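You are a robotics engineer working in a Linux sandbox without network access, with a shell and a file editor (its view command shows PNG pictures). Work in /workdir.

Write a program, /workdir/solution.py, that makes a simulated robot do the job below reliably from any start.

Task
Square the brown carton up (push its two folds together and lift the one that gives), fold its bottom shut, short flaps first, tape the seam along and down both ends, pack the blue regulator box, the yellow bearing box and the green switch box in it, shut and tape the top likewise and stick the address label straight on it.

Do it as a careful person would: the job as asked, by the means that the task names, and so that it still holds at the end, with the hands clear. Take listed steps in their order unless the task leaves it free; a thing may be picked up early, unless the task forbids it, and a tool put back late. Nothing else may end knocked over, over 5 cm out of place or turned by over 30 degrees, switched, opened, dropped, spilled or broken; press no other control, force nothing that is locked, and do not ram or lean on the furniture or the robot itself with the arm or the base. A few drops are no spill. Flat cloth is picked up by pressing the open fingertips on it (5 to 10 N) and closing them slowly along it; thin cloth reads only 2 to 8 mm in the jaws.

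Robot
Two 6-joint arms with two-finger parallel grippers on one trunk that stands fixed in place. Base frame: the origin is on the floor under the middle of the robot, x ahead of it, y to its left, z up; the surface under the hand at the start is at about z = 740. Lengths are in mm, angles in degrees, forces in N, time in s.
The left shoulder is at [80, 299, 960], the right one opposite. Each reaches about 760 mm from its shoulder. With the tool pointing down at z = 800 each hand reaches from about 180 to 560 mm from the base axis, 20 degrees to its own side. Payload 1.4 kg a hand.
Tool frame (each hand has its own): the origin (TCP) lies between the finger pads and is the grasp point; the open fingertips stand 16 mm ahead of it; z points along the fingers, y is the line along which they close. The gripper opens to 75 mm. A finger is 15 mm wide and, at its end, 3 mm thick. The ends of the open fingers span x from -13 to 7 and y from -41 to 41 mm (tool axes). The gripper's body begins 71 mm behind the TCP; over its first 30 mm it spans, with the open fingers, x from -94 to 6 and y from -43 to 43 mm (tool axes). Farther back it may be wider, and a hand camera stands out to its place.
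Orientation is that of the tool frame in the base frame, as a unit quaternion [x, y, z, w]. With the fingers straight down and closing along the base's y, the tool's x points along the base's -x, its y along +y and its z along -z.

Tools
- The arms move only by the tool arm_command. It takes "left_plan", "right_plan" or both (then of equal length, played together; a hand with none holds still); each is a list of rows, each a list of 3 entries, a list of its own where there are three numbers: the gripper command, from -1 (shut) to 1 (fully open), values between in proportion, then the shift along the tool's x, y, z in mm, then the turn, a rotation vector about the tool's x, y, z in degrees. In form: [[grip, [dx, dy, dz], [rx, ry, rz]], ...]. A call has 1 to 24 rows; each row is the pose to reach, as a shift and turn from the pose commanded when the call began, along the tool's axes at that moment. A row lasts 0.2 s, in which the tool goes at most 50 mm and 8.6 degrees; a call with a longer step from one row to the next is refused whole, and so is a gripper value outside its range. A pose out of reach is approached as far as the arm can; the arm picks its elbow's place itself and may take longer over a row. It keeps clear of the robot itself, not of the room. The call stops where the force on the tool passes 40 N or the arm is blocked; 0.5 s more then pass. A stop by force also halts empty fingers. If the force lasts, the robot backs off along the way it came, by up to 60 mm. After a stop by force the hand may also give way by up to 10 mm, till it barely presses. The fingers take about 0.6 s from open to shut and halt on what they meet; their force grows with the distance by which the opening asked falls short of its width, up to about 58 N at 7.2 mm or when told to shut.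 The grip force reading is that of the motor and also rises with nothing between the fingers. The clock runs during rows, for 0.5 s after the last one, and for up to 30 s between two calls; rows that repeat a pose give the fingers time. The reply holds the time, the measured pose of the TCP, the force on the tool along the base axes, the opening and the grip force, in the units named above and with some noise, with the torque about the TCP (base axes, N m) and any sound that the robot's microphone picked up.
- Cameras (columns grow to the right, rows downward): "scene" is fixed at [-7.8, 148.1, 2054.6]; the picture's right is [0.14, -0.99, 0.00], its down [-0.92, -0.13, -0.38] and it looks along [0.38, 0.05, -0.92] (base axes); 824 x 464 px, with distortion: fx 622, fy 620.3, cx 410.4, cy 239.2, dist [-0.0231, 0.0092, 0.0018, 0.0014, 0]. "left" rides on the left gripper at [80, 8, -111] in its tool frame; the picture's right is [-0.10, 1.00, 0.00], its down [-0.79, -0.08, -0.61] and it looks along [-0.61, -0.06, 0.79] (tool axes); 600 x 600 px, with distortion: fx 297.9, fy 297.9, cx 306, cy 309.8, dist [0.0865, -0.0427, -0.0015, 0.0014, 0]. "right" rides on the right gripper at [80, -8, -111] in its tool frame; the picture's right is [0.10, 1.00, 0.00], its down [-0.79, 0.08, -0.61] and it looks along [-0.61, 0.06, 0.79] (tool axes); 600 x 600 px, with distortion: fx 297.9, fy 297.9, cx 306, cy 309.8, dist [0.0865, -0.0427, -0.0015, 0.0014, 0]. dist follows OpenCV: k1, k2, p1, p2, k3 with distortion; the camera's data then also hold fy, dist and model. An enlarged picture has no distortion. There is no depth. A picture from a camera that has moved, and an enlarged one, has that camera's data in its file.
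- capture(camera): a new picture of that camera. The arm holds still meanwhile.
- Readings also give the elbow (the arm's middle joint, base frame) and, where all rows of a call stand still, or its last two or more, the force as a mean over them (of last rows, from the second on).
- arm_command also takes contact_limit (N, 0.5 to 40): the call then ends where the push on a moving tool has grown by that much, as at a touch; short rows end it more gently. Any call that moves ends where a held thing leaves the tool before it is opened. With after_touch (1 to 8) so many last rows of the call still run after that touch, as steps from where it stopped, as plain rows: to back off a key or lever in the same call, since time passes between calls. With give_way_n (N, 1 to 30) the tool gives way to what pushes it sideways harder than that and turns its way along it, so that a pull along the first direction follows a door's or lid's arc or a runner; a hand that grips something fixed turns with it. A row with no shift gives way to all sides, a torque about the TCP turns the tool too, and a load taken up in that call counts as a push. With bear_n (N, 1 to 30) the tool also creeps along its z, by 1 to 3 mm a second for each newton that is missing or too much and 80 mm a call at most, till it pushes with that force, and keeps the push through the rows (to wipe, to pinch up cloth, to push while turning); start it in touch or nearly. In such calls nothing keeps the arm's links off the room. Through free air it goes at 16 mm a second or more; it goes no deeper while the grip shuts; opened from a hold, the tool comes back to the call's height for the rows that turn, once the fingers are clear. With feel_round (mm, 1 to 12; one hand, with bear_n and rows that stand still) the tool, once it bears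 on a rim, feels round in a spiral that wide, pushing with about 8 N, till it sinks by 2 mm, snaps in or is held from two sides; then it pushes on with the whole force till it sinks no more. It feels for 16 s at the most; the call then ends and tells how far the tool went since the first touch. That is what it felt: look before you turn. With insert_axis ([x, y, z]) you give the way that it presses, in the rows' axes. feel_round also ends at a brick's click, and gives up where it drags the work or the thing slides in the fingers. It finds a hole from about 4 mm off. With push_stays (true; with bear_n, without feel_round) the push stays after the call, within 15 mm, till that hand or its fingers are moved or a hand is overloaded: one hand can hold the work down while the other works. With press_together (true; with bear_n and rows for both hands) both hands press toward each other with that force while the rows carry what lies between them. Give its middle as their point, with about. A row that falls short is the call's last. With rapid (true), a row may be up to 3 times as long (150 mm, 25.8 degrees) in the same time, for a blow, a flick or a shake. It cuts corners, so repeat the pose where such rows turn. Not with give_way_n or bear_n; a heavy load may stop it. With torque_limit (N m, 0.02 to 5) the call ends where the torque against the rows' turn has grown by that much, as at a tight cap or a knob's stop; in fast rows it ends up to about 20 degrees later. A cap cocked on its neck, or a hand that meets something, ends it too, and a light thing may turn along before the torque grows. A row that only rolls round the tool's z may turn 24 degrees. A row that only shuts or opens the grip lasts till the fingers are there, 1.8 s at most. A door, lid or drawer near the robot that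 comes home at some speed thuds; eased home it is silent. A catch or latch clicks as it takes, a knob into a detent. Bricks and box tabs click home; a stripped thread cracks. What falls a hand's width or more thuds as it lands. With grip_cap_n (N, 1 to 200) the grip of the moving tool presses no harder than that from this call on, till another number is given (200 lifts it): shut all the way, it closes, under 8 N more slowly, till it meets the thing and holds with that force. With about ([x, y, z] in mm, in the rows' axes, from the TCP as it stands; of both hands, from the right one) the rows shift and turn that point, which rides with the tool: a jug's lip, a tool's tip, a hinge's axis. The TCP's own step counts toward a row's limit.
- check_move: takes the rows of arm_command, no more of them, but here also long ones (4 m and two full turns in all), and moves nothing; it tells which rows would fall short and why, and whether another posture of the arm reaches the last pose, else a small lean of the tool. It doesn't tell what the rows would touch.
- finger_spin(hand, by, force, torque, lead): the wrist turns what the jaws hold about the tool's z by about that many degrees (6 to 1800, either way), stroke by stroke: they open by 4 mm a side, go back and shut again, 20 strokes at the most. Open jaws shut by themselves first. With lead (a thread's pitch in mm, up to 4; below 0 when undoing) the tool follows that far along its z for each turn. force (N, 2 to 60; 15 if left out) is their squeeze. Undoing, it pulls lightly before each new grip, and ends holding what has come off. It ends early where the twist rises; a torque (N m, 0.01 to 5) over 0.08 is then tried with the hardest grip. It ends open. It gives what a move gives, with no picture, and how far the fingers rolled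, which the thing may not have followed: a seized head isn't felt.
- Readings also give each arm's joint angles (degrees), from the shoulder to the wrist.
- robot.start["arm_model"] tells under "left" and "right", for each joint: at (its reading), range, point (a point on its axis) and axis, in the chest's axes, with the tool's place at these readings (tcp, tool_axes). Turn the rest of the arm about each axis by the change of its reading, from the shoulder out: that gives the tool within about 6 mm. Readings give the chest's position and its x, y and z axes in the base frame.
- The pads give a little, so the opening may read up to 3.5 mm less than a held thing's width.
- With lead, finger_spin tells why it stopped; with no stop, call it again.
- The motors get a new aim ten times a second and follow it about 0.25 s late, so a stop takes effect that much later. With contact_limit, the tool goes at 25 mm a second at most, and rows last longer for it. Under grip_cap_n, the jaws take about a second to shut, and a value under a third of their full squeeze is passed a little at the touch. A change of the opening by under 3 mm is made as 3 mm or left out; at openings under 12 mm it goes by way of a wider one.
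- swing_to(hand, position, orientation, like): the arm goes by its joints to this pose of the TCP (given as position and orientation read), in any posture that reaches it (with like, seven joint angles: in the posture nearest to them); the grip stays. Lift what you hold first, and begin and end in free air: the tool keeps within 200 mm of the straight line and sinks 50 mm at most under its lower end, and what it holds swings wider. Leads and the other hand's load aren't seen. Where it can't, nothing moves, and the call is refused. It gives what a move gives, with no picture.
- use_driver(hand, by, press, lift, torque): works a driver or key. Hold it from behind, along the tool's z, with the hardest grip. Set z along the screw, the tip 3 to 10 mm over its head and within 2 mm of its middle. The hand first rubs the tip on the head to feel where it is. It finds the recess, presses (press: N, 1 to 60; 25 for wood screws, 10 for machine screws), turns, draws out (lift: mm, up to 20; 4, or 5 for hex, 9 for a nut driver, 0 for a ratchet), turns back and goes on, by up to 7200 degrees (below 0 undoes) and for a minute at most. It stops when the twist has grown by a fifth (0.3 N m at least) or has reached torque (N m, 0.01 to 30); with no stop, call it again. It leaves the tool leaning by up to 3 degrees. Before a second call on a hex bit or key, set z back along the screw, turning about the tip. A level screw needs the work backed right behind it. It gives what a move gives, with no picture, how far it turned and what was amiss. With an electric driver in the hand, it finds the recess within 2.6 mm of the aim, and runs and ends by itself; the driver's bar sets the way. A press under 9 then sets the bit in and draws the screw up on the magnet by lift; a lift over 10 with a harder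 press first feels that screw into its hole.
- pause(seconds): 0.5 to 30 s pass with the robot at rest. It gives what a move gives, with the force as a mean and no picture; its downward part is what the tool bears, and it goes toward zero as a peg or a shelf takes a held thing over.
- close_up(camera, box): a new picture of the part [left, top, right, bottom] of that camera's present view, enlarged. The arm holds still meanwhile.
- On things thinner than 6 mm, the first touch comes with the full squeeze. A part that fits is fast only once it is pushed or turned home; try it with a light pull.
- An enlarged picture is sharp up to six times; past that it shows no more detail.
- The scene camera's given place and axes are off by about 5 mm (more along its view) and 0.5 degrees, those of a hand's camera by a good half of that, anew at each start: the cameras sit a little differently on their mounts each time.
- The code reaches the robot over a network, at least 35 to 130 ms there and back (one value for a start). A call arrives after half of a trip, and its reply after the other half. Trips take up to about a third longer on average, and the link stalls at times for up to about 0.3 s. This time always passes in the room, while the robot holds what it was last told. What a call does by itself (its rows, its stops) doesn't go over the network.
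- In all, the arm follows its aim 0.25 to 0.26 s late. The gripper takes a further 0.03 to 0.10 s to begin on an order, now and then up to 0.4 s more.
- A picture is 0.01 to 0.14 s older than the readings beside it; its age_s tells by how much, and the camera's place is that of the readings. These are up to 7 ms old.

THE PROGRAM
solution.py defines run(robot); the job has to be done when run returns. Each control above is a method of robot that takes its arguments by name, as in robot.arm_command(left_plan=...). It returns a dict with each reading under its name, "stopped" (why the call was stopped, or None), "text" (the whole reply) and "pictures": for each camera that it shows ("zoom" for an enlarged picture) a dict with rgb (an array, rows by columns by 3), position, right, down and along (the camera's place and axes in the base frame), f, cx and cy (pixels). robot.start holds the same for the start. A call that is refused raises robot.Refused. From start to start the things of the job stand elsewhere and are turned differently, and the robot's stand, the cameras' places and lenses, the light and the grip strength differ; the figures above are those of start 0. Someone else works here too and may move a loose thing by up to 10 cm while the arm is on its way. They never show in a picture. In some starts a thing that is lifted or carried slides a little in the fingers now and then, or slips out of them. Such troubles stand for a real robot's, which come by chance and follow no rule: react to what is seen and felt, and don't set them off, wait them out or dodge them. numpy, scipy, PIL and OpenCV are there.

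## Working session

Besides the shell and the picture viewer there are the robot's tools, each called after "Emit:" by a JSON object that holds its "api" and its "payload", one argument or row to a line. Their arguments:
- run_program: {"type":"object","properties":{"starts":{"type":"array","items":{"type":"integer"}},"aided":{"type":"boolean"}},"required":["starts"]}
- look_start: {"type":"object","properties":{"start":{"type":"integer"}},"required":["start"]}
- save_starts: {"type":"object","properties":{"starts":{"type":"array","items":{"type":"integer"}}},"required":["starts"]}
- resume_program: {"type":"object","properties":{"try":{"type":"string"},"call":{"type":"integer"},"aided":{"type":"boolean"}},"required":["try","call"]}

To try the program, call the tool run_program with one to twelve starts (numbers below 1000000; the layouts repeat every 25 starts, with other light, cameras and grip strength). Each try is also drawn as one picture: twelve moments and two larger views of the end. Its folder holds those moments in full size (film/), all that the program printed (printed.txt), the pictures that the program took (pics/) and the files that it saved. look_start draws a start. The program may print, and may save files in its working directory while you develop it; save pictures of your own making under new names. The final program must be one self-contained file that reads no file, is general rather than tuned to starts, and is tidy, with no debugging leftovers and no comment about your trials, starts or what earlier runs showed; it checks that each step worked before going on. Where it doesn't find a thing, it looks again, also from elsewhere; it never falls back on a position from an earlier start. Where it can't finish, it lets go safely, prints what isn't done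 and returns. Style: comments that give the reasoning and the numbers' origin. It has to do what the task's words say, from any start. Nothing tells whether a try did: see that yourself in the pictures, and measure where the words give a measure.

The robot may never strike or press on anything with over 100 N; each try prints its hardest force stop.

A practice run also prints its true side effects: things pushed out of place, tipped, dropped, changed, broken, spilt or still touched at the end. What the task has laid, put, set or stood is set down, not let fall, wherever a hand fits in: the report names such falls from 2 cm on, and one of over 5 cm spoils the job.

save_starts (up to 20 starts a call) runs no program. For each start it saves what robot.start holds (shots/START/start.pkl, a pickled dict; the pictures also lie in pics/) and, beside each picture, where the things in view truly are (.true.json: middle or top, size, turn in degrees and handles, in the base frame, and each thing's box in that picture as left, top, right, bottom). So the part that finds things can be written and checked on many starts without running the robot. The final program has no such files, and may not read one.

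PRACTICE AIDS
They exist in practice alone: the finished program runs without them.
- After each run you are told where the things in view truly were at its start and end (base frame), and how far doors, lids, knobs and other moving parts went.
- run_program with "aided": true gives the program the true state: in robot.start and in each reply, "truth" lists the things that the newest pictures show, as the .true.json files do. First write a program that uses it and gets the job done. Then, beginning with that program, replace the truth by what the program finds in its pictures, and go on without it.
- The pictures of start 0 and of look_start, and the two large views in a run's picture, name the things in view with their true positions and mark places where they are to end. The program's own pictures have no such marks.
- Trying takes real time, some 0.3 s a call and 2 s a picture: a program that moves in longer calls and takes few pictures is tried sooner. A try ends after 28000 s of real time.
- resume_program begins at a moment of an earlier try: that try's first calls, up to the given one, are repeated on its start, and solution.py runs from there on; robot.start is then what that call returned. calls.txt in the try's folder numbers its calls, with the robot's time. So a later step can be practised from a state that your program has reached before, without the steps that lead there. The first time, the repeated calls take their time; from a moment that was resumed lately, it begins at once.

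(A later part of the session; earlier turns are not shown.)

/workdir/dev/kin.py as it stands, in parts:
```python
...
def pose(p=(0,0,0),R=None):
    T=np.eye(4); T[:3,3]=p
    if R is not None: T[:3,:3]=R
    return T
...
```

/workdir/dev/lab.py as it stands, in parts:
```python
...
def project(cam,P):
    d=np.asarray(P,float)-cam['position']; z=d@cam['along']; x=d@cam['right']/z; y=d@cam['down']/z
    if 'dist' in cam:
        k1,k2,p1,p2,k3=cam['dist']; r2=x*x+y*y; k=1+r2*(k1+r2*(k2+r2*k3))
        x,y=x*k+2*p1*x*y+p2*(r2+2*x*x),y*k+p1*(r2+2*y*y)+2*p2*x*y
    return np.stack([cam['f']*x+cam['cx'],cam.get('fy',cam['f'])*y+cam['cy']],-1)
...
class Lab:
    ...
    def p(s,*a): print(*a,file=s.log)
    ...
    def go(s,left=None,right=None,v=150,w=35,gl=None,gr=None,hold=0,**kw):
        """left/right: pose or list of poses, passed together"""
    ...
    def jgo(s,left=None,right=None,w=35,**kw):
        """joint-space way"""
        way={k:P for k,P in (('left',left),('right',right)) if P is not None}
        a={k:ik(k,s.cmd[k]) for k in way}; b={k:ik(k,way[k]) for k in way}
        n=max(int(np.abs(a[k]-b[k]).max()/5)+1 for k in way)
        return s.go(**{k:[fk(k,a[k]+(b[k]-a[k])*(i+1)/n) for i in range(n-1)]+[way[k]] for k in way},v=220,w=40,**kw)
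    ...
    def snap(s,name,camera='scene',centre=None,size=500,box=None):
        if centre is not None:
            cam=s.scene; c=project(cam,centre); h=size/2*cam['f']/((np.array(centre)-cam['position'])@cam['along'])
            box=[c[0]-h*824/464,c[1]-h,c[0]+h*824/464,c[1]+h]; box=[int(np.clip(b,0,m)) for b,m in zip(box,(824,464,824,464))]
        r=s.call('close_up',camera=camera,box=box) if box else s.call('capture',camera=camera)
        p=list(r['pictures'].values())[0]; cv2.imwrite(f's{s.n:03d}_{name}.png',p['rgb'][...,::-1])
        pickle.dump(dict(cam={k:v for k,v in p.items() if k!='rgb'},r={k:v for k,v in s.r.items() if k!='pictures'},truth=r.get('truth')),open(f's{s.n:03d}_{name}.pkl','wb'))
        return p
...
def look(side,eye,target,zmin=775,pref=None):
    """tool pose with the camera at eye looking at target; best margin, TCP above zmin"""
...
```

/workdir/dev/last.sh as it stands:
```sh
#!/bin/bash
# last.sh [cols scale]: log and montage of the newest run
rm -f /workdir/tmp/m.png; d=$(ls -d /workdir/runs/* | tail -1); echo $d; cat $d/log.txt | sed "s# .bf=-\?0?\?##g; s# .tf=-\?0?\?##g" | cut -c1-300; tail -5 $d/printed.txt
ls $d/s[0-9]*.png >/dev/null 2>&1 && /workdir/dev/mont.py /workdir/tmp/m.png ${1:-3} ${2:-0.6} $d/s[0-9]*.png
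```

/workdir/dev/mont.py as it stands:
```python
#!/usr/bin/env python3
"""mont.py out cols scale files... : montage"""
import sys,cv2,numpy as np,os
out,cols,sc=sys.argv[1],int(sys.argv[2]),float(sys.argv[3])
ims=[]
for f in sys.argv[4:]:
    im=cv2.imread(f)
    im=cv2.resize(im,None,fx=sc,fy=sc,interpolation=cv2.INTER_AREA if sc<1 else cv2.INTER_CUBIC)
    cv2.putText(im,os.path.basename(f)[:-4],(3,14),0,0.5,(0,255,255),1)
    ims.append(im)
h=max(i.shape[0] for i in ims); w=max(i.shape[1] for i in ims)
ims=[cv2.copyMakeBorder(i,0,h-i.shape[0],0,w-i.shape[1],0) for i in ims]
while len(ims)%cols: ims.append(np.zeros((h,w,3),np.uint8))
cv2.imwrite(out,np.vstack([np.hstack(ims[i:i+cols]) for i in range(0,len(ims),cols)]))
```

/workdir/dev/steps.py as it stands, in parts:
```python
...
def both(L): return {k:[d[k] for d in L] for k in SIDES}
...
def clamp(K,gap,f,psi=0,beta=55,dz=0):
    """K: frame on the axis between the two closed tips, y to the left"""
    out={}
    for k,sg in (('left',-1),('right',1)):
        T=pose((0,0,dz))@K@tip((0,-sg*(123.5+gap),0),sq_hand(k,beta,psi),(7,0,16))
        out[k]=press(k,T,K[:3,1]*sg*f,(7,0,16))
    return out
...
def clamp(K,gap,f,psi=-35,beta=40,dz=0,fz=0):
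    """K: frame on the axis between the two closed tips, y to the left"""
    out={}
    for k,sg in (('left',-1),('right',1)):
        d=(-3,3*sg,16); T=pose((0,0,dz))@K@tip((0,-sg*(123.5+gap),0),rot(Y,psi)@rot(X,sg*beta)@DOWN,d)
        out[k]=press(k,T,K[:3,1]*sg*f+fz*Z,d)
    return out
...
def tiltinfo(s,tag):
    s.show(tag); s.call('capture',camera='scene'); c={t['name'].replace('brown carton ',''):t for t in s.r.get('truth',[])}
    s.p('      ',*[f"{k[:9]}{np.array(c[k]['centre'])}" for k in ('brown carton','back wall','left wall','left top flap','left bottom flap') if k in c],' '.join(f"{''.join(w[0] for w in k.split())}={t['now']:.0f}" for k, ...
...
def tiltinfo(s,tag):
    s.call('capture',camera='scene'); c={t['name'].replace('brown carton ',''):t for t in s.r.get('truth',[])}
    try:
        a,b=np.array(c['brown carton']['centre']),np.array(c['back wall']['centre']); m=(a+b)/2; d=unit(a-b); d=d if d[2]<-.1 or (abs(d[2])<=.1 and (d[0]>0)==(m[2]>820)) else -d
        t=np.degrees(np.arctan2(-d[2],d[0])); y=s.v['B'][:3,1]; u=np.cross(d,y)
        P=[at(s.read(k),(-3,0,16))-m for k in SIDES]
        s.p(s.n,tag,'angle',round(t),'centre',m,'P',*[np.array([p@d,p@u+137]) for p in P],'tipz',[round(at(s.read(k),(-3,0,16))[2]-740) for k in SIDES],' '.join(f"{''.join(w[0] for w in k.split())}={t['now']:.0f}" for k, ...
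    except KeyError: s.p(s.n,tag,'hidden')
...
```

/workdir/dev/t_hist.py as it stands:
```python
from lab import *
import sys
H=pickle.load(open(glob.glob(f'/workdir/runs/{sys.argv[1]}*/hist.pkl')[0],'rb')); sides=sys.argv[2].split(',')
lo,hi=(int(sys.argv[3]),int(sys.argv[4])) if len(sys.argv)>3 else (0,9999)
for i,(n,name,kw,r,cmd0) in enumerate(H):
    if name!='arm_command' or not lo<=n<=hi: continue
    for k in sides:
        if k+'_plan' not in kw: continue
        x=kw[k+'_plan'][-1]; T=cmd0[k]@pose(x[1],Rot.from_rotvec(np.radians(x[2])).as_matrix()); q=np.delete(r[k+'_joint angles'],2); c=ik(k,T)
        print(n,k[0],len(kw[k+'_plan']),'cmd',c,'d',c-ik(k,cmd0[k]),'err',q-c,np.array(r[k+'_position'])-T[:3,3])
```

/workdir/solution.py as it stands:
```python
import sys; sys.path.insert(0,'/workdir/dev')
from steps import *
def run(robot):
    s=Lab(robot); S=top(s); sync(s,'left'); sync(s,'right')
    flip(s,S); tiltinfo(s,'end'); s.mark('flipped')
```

```bash
cd /workdir/dev; python t_hist.py 055 left,right 257 283; python - <<'E'
import pickle,glob
H=pickle.load(open('/workdir/runs/055_start0/hist.pkl','rb'))
for n,name,kw,r,c in H:
    if n in (259,261,276,278): print(n,r['t'],r['left_position'],r['right_position'],r['left_ft_force'],r['right_ft_force'])
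    if n in (277,279): print([(t['name'][13:],t['centre'],t.get('now')) for t in r['truth'] if 'carton' in t['name'] and 'centre' in t])
E
ls ../runs/055_start0/pics | grep png | tr '\n' ' '
```

```text
257 l 7 cmd [ 11.7 -22.1 139.   11.2  61.4  12.1] d [ -3.2 -23.4  32.2 -25.9 -11.6  -1.3] err [ 0.4  0.4 -0.4  0.5  0.5  0.4] [ 0.2 -1.5 -0.5]
257 r 7 cmd [  2.3 -13.9 131.9  17.8  49.2  -1.1] d [ -9.1 -14.4  24.4 -20.3 -21.8 -11.5] err [ 0.1  0.1 -0.1  0.2  0.4  0.3] [ 0.4  0.3 -1.3]
258 l 4 cmd [ 15.9  -7.  157.2 -25.8  65.2  14.1] d [  4.2  15.   18.1 -36.9   3.9   2. ] err [-0.3 -0.7 -0.4  0.8 -0.2 -0.3] [1.6 0.2 3.5]
258 r 4 cmd [  5.7  -1.9 150.5 -17.8  51.7   1.9] d [  3.5  12.1  18.6 -35.6   2.5   3. ] err [-0.4 -0.6 -0.6  0.8 -0.3 -0.4] [ 2.6 -0.9  4.6]
259 l 7 cmd [ 21.4  -5.9 155.3 -30.8  61.1  18.1] d [ 5.6  1.2 -1.8 -5.  -4.2  4. ] err [-1.8 -0.2  1.2  3.8  5.4 -1.7] [  3.3  25.7 -21.1]
259 r 7 cmd [ 11.5  -1.6 150.5 -21.   46.6   6.5] d [ 5.8  0.2 -0.  -3.2 -5.1  4.6] err [-1.9 -0.4  0.2  0.8  6.1 -1.7] [ 15.3 -22.   -8.8]
261 l 5 cmd [ 17.1  -3.8 130.2  11.9  52.3  21.5] d [ -4.3   2.1 -25.1  42.7  -8.8   3.4] err [-1.6 -0.1  1.1  2.9  6.7 -2.1] [  4.2  25.3 -21. ]
261 r 5 cmd [ 10.5   2.6 123.1  24.   44.    7.4] d [ -1.    4.2 -27.3  45.1  -2.7   0.8] err [-1.6 -0.6  1.2  0.5  7.5 -1.9] [  8.8 -24.4 -17.3]
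263 l 3 cmd [ 15.2   3.1 114.5  33.3  47.6  21.9] d [ -1.9   6.8 -15.7  21.4  -4.7   0.5] err [-1.5 -0.5  1.2  2.6  7.4 -1.6] [  2.8  25.  -20.5]
263 r 3 cmd [ 10.   10.2 106.   46.7  42.5   7.4] d [ -0.5   7.6 -17.1  22.6  -1.4   0. ] err [-1.6 -0.8  1.3  0.5  7.7 -2. ] [  4.8 -25.2 -18.3]
265 l 1 cmd [ 15.2   3.1 114.5  33.3  47.6  21.9] d [0. 0. 0. 0. 0. 0.] err [-1.5 -0.5  1.2  2.6  7.3 -1.6] [  2.9  25.  -20.4]
265 r 1 cmd [ 10.   10.2 106.   46.7  42.5   7.4] d [0. 0. 0. 0. 0. 0.] err [-1.6 -0.8  1.2  0.5  7.7 -2. ] [  5.1 -25.  -17.9]
267 l 4 cmd [ 14.2  10.2 113.1  28.8  47.2  20.5] d [-1.1  7.1 -1.4 -4.5 -0.4 -1.4] err [-1.6 -0.2  1.1  3.2  7.2 -1.4] [  0.1  26.3 -20.7]
267 r 4 cmd [  9.9  17.2 103.9  42.3  42.7   6.9] d [-0.1  7.  -2.  -4.4  0.2 -0.4] err [-1.7 -0.8  1.5  0.6  7.4 -1.6] [  3.3 -25.9 -17.5]
269 l 3 cmd [ 13.3  16.9 109.5  26.8  46.9  19.2] d [-0.9  6.7 -3.6 -2.  -0.3 -1.2] err [-1.6 -0.6  1.9  2.2  7.2 -0.9] [ -1.   26.8 -20.9]
269 r 3 cmd [ 9.8 23.8 99.6 40.3 42.8  6.6] d [-0.1  6.6 -4.3 -1.9  0.1 -0.4] err [-2.  -0.5  0.5  1.   7.2 -1.9] [  7.5 -27.8 -14.7]
271 l 3 cmd [ 13.3  19.7 112.8  21.1  47.2  19.2] d [-0.   2.7  3.3 -5.7  0.3 -0.1] err [-1.8 -0.9  0.   3.4  6.7 -1.2] [  5.2  25.5 -10.1]
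271 r 3 cmd [  9.8  26.2 103.   34.8  43.1   6.5] d [ 0.   2.4  3.4 -5.5  0.3 -0.1] err [-2.1 -0.6 -0.6  1.5  6.9 -1.8] [ 11.7 -27.1  -8.7]
273 l 4 cmd [  8.5  19.5 113.7  25.7  53.4  14.6] d [-4.7 -0.2  0.9  4.6  6.2 -4.5] err [ 0.3 -0.4 -0.3 -0.  -0.1  0.2] [ 1.7 -2.6  3.5]
273 r 4 cmd [  4.9  26.5 102.6  37.7  50.3   1.9] d [-4.9  0.3 -0.4  2.9  7.2 -4.6] err [ 0.2 -0.6 -0.   0.  -0.   0.2] [0.5 2.1 3.6]
274 l 5 cmd [ 14.5   8.1 156.4 -37.3  63.6  14. ] d [  5.9 -11.3  42.7 -63.1  10.1  -0.6] err [-0.1 -0.1 -0.2  0.2 -0.1  0.6] [ 1.4 -1.   1.6]
274 r 5 cmd [  5.6  11.5 149.1 -26.8  51.5   1.9] d [  0.7 -15.1  46.5 -64.5   1.2   0.1] err [-0.1  0.5 -0.4  0.3 -0.2 -0. ] [ 0.6  0.7 -1.5]
276 l 7 cmd [ 19.9   8.8 154.5 -41.9  59.1  18.1] d [ 5.5  0.7 -1.9 -4.6 -4.5  4. ] err [-1.7  0.3  1.3  2.6  5.8 -1.6] [  3.2  25.9 -20.8]
276 r 7 cmd [ 11.2  11.7 149.1 -30.   46.2   6.5] d [ 5.6  0.2 -0.1 -3.2 -5.4  4.6] err [-2.   0.4  0.2  0.4  6.2 -1.7] [ 15.2 -23.7 -12.7]
278 l 4 cmd [ 16.1   7.1 132.4   2.   50.8  21. ] d [ -3.8  -1.8 -22.1  43.9  -8.3   2.9] err [-1.4 -0.5  1.2  2.7  7.  -1.9] [  3.   24.9 -19. ]
278 r 4 cmd [ 10.3  12.8 124.7  15.4  43.6   7.2] d [ -0.9   1.1 -24.4  45.4  -2.6   0.7] err [-2.1 -0.6  1.   0.8  7.  -2.2] [  7.9 -26.5 -15.7]
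280 l 4 cmd [ 13.4  19.1 110.4  34.2  43.8  20.9] d [ -2.7  12.  -22.1  32.2  -7.   -0.1] err [-1.4 -0.6  1.4  2.   7.5 -1.3] [ -0.4  24.4 -19.2]
280 r 4 cmd [  9.6  26.3 100.2  49.2  41.6   7. ] d [ -0.6  13.4 -24.6  33.8  -2.   -0.2] err [-1.9 -0.4  0.5  0.6  7.5 -2.2] [  4.9 -26.6 -16.4]
282 l 1 cmd [ 13.4  19.1 110.4  34.2  43.8  20.9] d [0. 0. 0. 0. 0. 0.] err [-1.4 -0.6  1.4  1.9  7.5 -1.3] [ -0.3  24.3 -19.1]
282 r 1 cmd [  9.6  26.3 100.2  49.2  41.6   7. ] d [0. 0. 0. 0. 0. 0.] err [-1.9 -0.4  0.5  0.6  7.5 -2.2] [  4.8 -26.7 -16.4]
259 451.6 [341.8, 117.1, 882.0] [360.3, -144.1, 884.5] [-5.9, 7.7, 0.2] [3.2, -9.4, 0.4]
261 453.2 [350.1, 117.4, 931.9] [362.2, -144.8, 930.1] [-4.5, 7.5, -1.4] [-4.2, -7.0, -2.6]
276 464.4 [354.6, 117.0, 837.6] [372.1, -144.1, 836.6] [-0.5, 9.7, -2.0] [0.8, -7.7, 0.2]
[('', [412.0, -12.0, 742.0], None), ('left top flap', [331.0, -140.0, 829.0], -0.0), ('right top flap', [313.0, 103.0, 829.0], -0.0), ('left wall', [420.0, -134.0, 829.0], 89.7), ('right wall', [403.0, 109.0, 829.0], 89.7), ('left bottom flap', [464.0, -87.0, 829.0], 89.9), ('right bottom flap', [453.0, 69.0, 829.0], 89.9), ('back top flap', [318.0, -19.0, 915.0], 1.1), ('back wall', [412.0, -12.0, 916.0], 90.3), ('front top flap', [318.0, -19.0, 742.0], 0.2), ('back bottom flap', [462.0, -9.0, 873.0], 90.1), ('front bottom flap', [462.0, -9.0, 785.0], 90.2)]
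278 465.8 [361.7, 116.7, 879.3] [373.5, -145.1, 877.3] [-5.6, 7.3, -0.7] [-4.6, -6.0, -1.4]
[('', [400.0, -17.0, 748.0], None), ('left wall', [414.0, -137.0, 836.0], 89.7), ('left top flap', [325.0, -141.0, 846.0], -0.0), ('right top flap', [314.0, 102.0, 843.0], -0.0), ('right wall', [404.0, 106.0, 834.0], 89.7), ('left bottom flap', [459.0, -92.0, 831.0], 89.9), ('right bottom flap', [452.0, 65.0, 829.0], 89.9), ('back top flap', [325.0, -18.0, 930.0], 1.1), ('back wall', [418.0, -14.0, 921.0], 90.3), ('back bottom flap', [464.0, -12.0, 873.0], 90.0), ('front bottom flap', [454.0, -14.0, 786.0], 90.2), ('front top flap', [306.0, -21.0, 759.0], 0.2)]
303_scene.png 309_scene.png 311_scene.png 313_scene.png 315_scene.png 317_scene.png 319_scene.png 321_scene.png 324_scene.png 326_scene.png 328_scene.png 330_scene.png 332_scene.png 334_scene.png 336_scene.png 338_scene.png 340_scene.png 343_scene.png 
```

```bash
cd /workdir; python - <<'E'
import cv2,numpy as np
ims=[cv2.resize(cv2.imread(f'runs/055_start0/pics/{n}_scene.png')[170:400,300:680],None,fx=1.9,fy=1.9,interpolation=cv2.INTER_CUBIC) for n in (326,328,330,334)]
cv2.imwrite('tmp/m.png',np.vstack([np.hstack(ims[:2]),np.hstack(ims[2:])]))
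E
```

```text
(no output)
```

View /workdir/tmp/m.png

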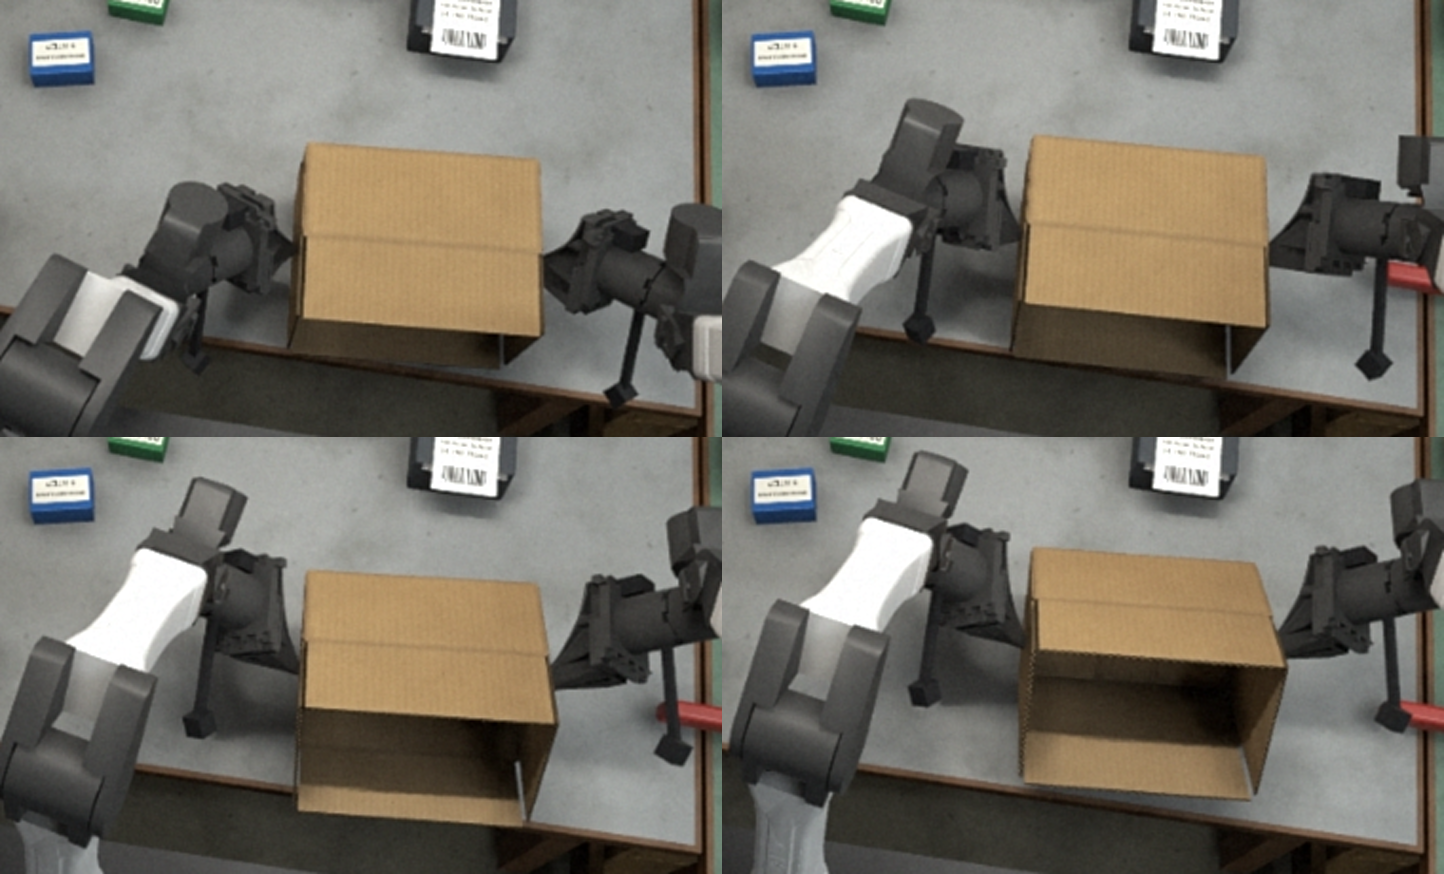

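```bash
cd /workdir; cat >> dev/steps.py <<'E'
def flip(s,S,f=10,beta=40,test=0):
    B=pose(np.r_[S[:2,3],740],S[:3,:3]); s.v['B']=B
    def c(x,z,psi,gap=0,f=f,w=0,dz=0): return clamp(B@pose((x,0,z)),gap,f,psi=psi,beta=beta,dz=dz,fz=w)
    s.jgo(**c(-45,135,-45,30,0,dz=100),gl=-1,gr=-1); s.go(**c(-45,135,-48,15,0))
    s.go(**both([c(-45,135,-48,0,0),c(-45,135,-48,0,3),c(-45,135,-48)]),v=50); tiltinfo(s,'clamped')
    for x,z,psi,w in ((-45,180,-25,.8),(-45,208,-12,1.2),(-20,180,-12,.8),(5,160,-12,.5),(5,135,-12,0)):
        s.go(**c(x,z,psi,w=w),v=60); tiltinfo(s,f'{x},{z}')
    s.go(**c(5,133,-12,15,0),v=80)
    for i in range(test):
        p0,p1=((-45,-22),(-30,-30))[i%2]
        s.go(**c(-34,90,p0,15,0)); s.go(**both([c(-34,90,p0,0,0),c(-34,90,p0,0,3),c(-34,90,p0)]),v=50); tiltinfo(s,f'clamped {p0}')
        s.go(**c(-34,122,p1,w=.8),v=60); tiltinfo(s,'up'); s.go(**c(-34,88,p0),v=60); tiltinfo(s,'down'); s.go(**c(-34,90,p0,15,0))
    s.go(**c(-34,90,-45,15,0)); s.go(**both([c(-34,90,-45,0,0),c(-34,90,-45,0,3),c(-34,90,-45)]),v=50); tiltinfo(s,'clamped')
    for x,z,psi,w in ((-34,125,-22,.8),(-34,150,0,1.2),(0,132,0,.8),(30,110,0,.5),(40,92,0,0),(2,92,-8,0)):
        s.go(**c(x,z,psi,w=w),v=60); tiltinfo(s,f'{x},{z}')
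    s.go(**c(2,92,-8,25,0),v=80); s.go(**c(2,95,-20,40,0,dz=130))
E
sed -i 's/flip(s,S)/flip(s,S,test=4)/' solution.py
```

```text
(no output)
```

Emit:
{"api": "resume_program", "payload": {
  "try": "050_start0",
  "call": 253,
  "aided": true
}}

```text
start 0: the program ran to its end; ended at 505 s after 69 calls; force stops 0; side effects: none; picture: runs/056_start0/film.png
truly, at the start (base frame, mm): blue regulator box middle [582.0, 418.0, 760.0], turned 102.0 degrees; brown carton inside top [410.0, 175.0, 828.0], turned -90.0 degrees; yellow bearing box middle [358.0, 490.0, 755.0], turned -133.0 degrees; green switch box middle [677.0, 339.0, 757.0], turned 87.0 degrees; address label middle [690.0, -60.0, 815.0], turned -90.0 degrees; brown carton back bottom flap middle [361.0, 5.0, 752.0], turned to 0.0 degrees (shut 90.0, open 0.0); brown carton back wall middle [455.0, 5.0, 752.0], turned to 178.0 degrees (shut 90.0, open 0.0); brown carton left bottom flap middle [365.0, 210.0, 749.0], turned to 0.0 degrees (shut 90.0, open 0.0); brown carton front bottom flap middle [361.0, 175.0, 742.0], turned to 0.0 degrees (shut 90.0, open 0.0); brown carton left wall middle [455.0, 210.0, 749.0], turned to 2.0 degrees (shut 90.0, open 0.0); brown carton back top flap middle [549.0, 5.0, 752.0], turned to 0.0 degrees (shut 90.0, open 0.0); red tape gun middle [499.0, -246.0, 769.0], turned 10.0 degrees; brown carton left top flap middle [545.0, 210.0, 749.0], turned to 0.0 degrees (shut 90.0, open 0.0); brown carton front top flap middle [549.0, 175.0, 742.0], turned to 0.0 degrees (shut 90.0, open 0.0)
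truly, at the end (base frame, mm): brown carton middle [327.0, -19.0, 792.0], turned 93.0 degrees; blue regulator box middle [582.0, 418.0, 760.0], turned 102.0 degrees; brown carton inside top [413.0, -14.0, 748.0], turned 93.0 degrees; yellow bearing box middle [358.0, 490.0, 755.0], turned -133.0 degrees; green switch box middle [677.0, 339.0, 757.0], turned 87.0 degrees; address label middle [690.0, -60.0, 815.0], turned -90.0 degrees; brown carton left top flap middle [420.0, -134.0, 883.0], turned to 1.5 degrees (shut 90.0, open 0.0); brown carton right top flap middle [406.0, 107.0, 883.0], turned to 1.3 degrees (shut 90.0, open 0.0); brown carton left wall middle [420.0, -135.0, 793.0], turned to 89.7 degrees (shut 90.0, open 0.0); brown carton right wall middle [406.0, 108.0, 793.0], turned to 89.7 degrees (shut 90.0, open 0.0); brown carton front top flap middle [327.0, -19.0, 886.0], turned to 0.3 degrees (shut 90.0, open 0.0); brown carton back top flap middle [499.0, -8.0, 887.0], turned to 1.0 degrees (shut 90.0, open 0.0); brown carton left bottom flap middle [418.0, -92.0, 746.0], turned to 89.9 degrees (shut 90.0, open 0.0); brown carton right bottom flap middle [409.0, 65.0, 746.0], turned to 89.9 degrees (shut 90.0, open 0.0); brown carton back wall middle [500.0, -8.0, 793.0], turned to 90.3 degrees (shut 90.0, open 0.0); brown carton front bottom flap middle [370.0, -16.0, 742.0], turned to 90.1 degrees (shut 90.0, open 0.0)
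truly, parts that move: brown carton back bottom flap turns from 90 (shut) to 0 (open) degrees: 0 at the start, 0 to 90.1 on the way, 89.9 at the end; brown carton back wall turns from 90 (shut) to 0 (open) degrees: 178 at the start, 90.3 to 178 on the way, 90.3 at the end; brown carton left bottom flap turns from 90 (shut) to 0 (open) degrees: 0 at the start, 0 to 90 on the way, 89.9 at the end; brown carton front bottom flap turns from 90 (shut) to 0 (open) degrees: 0 at the start, 0 to 90.2 on the way, 90.1 at the end; brown carton left wall turns from 90 (shut) to 0 (open) degrees: 2 at the start, 2 to 89.8 on the way, 89.7 at the end; brown carton back top flap turns from 90 (shut) to 0 (open) degrees: 0 at the start, 0 to 1.1 on the way, 1 at the end; brown carton left top flap turns from 90 (shut) to 0 (open) degrees: 0 at the start, 0 to 2.8 on the way, 1.5 at the end; brown carton front top flap turns from 90 (shut) to 0 (open) degrees: 0 at the start, 0 to 0.3 on the way, 0.3 at the end
```

```bash
cd /workdir; dev/last.sh 1 1.2 | grep -v "{'name" | cut -c1-190 | tail -28
```

```text
256 synced: r p[ 404.1 -167.2  987.3] e[-1.7  0.8 -4.2] r[-0.2  0.4  0.3] F[-1.9  0.4 -1.6] o0.0
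260 clamped angle 0 centre [409.5 -12.5 877. ] P [-48.4 136.6] [-47.3 138.1] tipz [137, 138] 
262 -45,180 angle 24 centre [408.  -14.5 902. ] P [-48.  139.8] [-47.4 135.6] tipz [183, 180] 
264 -45,208 angle 93 centre [355.  -15.5 896. ] P [-52.6 144.1] [-53.9 138.8] tipz [209, 209] 
266 -20,180 angle 91 centre [380.  -14.5 868. ] P [-53.7 141.6] [-52.5 139.3] tipz [181, 181] 
268 5,160 angle 89 centre [407.  -13.  847.5] P [-52.8 142.9] [-52.6 138.9] tipz [159, 162] 
270 5,135 angle 90 centre [412.  -13.  828.5] P [-51.9 141.6] [-52.8 139.4] tipz [140, 141] 
274 clamped -45 angle 90 centre [412.  -13.  828.5] P [-3.7 98.2] [-2.  99.4] tipz [92, 90] 
276 up angle 102 centre [408.5 -13.5 839. ] P [-19.6 101.8] [-15.8  98. ] tipz [123, 124] 
278 down angle 90 centre [416.  -14.5 828.5] P [-13.8 106.2] [-10.1 100.9] tipz [102, 99] 
282 clamped -30 angle 90 centre [416.  -14.5 828.5] P [-5.5 94.9] [-3.6 95.2] tipz [93, 93] 
284 up angle 99 centre [413.5 -12.5 840.5] P [-8.  92.5] [-19.4  96.4] tipz [120, 122] 
286 down angle 90 centre [418.  -14.  828.5] P [-5. 94.] [-7.3 97.7] tipz [94, 96] 
290 clamped -45 angle 90 centre [418.  -13.5 829. ] P [-3.  91.6] [-1.1 93.8] tipz [91, 91] 
292 up angle 104 centre [414.5 -13.  841. ] P [-6.6 91. ] [-18.  95.] tipz [122, 126] 
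294 down angle 90 centre [421.  -14.  828.5] P [-3.2 91.2] [-6.  93.5] tipz [92, 94] rtf=3
298 clamped -30 angle 90 centre [420.  -13.5 829. ] P [-3.9 89.5] [-2.4 90.9] tipz [92, 92] rtf=2
300 up angle 108 centre [416. -14. 840.] P [-6.3 89.8] [-5.3 90.1] tipz [121, 119] rtf=3
302 down angle 91 centre [425. -15. 829.] P [-4.8 89.7] [-4.1 89.3] tipz [94, 94] rtf=3
306 clamped angle 90 centre [424. -14. 829.] P [-3.8 87.8] [-1.9 87.6] tipz [93, 91] rtf=4
308 -34,125 angle 113 centre [421. -15. 845.] P [-6.8 88. ] [-1.5 85.9] tipz [129, 128] rtf=4
310 -34,150 angle 13 centre [353.5 -19.  843. ] P [ 10.6 189.7] [  5.8 191.7] tipz [152, 155] rtf=4
312 0,132 angle 9 centre [391. -16. 822.] P [ 10.  189.3] [  6.2 191.7] tipz [132, 135] ltf=2 rtf=5
314 30,110 angle -180 centre [429.5 -14.5 799. ] P [-10.8  84.7] [-4.3 82.6] tipz [111, 113] ltf=3 rtf=5
316 40,92 angle -180 centre [436.5 -14.  792.5] P [-11.6  87.1] [-4.9 90.7] tipz [102, 99] ltf=3 rtf=4
318 2,92 angle 180 centre [416.5 -13.  792.5] P [ 1.2 96.8] [-4.7 89. ] tipz [93, 101] ltf=3
321 end angle 180 centre [413.5 -13.5 792.5] P [  2.3 -30.2] [  2.2 -28.7] tipz [220, 218] 
MARK flipped call 322 t 504.8
```

```bash
cd /workdir
cat > solution.py <<'E'
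import sys; sys.path.insert(0,'/workdir/dev')
from steps import *
def run(robot):
    s=Lab(robot)
    s.jgo(right=pose((400,-300,1000),FWD),left=pose((330,300,1030),FWD))
    s.snap('sheet',box=[325,20,525,170]); s.snap('feeder',box=[490,125,600,215])
    s.jgo(right=look('right',(600,-260,880),(660,-60,810))); c=s.snap('side','right'); p=project(c,(680,-60,805)); s.snap('sidez','right',box=[int(p[0]-130),int(p[1]-130),int(p[0]+130),int(p[1]+130)])
E
```

```text
(no output)
```

Emit:
{"api": "run_program", "payload": {
  "starts": [0],
  "aided": true
}}

```text
start 0: the program ran to its end; ended at 7 s after 6 calls; force stops 0; side effects: none; picture: runs/057_start0/film.png
truly, at the start (base frame, mm): blue regulator box middle [582.0, 418.0, 760.0], turned 102.0 degrees; brown carton inside top [410.0, 175.0, 828.0], turned -90.0 degrees; yellow bearing box middle [358.0, 490.0, 755.0], turned -133.0 degrees; green switch box middle [677.0, 339.0, 757.0], turned 87.0 degrees; address label middle [690.0, -60.0, 815.0], turned -90.0 degrees; brown carton back bottom flap middle [361.0, 5.0, 752.0], turned to 0.0 degrees (shut 90.0, open 0.0); brown carton back wall middle [455.0, 5.0, 752.0], turned to 178.0 degrees (shut 90.0, open 0.0); brown carton left bottom flap middle [365.0, 210.0, 749.0], turned to 0.0 degrees (shut 90.0, open 0.0); brown carton front bottom flap middle [361.0, 175.0, 742.0], turned to 0.0 degrees (shut 90.0, open 0.0); brown carton left wall middle [455.0, 210.0, 749.0], turned to 2.0 degrees (shut 90.0, open 0.0); brown carton back top flap middle [549.0, 5.0, 752.0], turned to 0.0 degrees (shut 90.0, open 0.0); red tape gun middle [499.0, -246.0, 769.0], turned 10.0 degrees; brown carton left top flap middle [545.0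, 210.0, 749.0], turned to 0.0 degrees (shut 90.0, open 0.0); brown carton front top flap middle [549.0, 175.0, 742.0], turned to 0.0 degrees (shut 90.0, open 0.0)
truly, at the end (base frame, mm): blue regulator box middle [582.0, 418.0, 760.0], turned 102.0 degrees; brown carton inside top [410.0, 175.0, 828.0], turned -90.0 degrees; yellow bearing box middle [358.0, 490.0, 755.0], turned -133.0 degrees; green switch box middle [677.0, 339.0, 757.0], turned 87.0 degrees; address label middle [690.0, -60.0, 815.0], turned -90.0 degrees; label feeder middle [716.0, -60.0, 777.0], turned -90.0 degrees; red tape gun middle [499.0, -246.0, 769.0], turned 10.0 degrees; brown carton right top flap middle [545.0, -30.0, 745.0], turned to -0.0 degrees (shut 90.0, open 0.0); brown carton back top flap middle [549.0, 5.0, 752.0], turned to 0.0 degrees (shut 90.0, open 0.0); brown carton right wall middle [455.0, -30.0, 745.0], turned to 2.0 degrees (shut 90.0, open 0.0); brown carton back wall middle [455.0, 5.0, 752.0], turned to 178.0 degrees (shut 90.0, open 0.0); brown carton left bottom flap middle [365.0, 210.0, 749.0], turned to 0.0 degrees (shut 90.0, open 0.0); brown carton front bottom flap middle [361.0, 175.0, 742.0], turned to 0.0 degrees (shut 90.0, open 0.0); brown carton left wall middle [455.0, 210.0, 749.0], turned to 2.0 degrees (shut 90.0, open 0.0); brown carton back bottom flap middle [361.0, 5.0, 752.0], turned to 0.0 degrees (shut 90.0, open 0.0); brown carton front top flap middle [549.0, 175.0, 742.0], turned to 0.0 degrees (shut 90.0, open 0.0)
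truly, parts that move: brown carton back bottom flap turns from 90 (shut) to 0 (open) degrees: 0 at the start, 0 to 0 on the way, 0 at the end; brown carton back wall turns from 90 (shut) to 0 (open) degrees: 178 at the start, 178 to 178 on the way, 178 at the end; brown carton left bottom flap turns from 90 (shut) to 0 (open) degrees: 0 at the start, 0 to 0 on the way, 0 at the end; brown carton front bottom flap turns from 90 (shut) to 0 (open) degrees: 0 at the start, 0 to 0 on the way, 0 at the end; brown carton left wall turns from 90 (shut) to 0 (open) degrees: 2 at the start, 2 to 2 on the way, 2 at the end; brown carton back top flap turns from 90 (shut) to 0 (open) degrees: 0 at the start, 0 to 0 on the way, 0 at the end; brown carton left top flap turns from 90 (shut) to 0 (open) degrees: 0 at the start, 0 to 0 on the way, 0 at the end; brown carton front top flap turns from 90 (shut) to 0 (open) degrees: 0 at the start, 0 to 0 on the way, 0 at the end
```

```bash
cd /workdir; dev/last.sh 2 1.0 | tail -5
```

```text
/workdir/runs/057_start0
```

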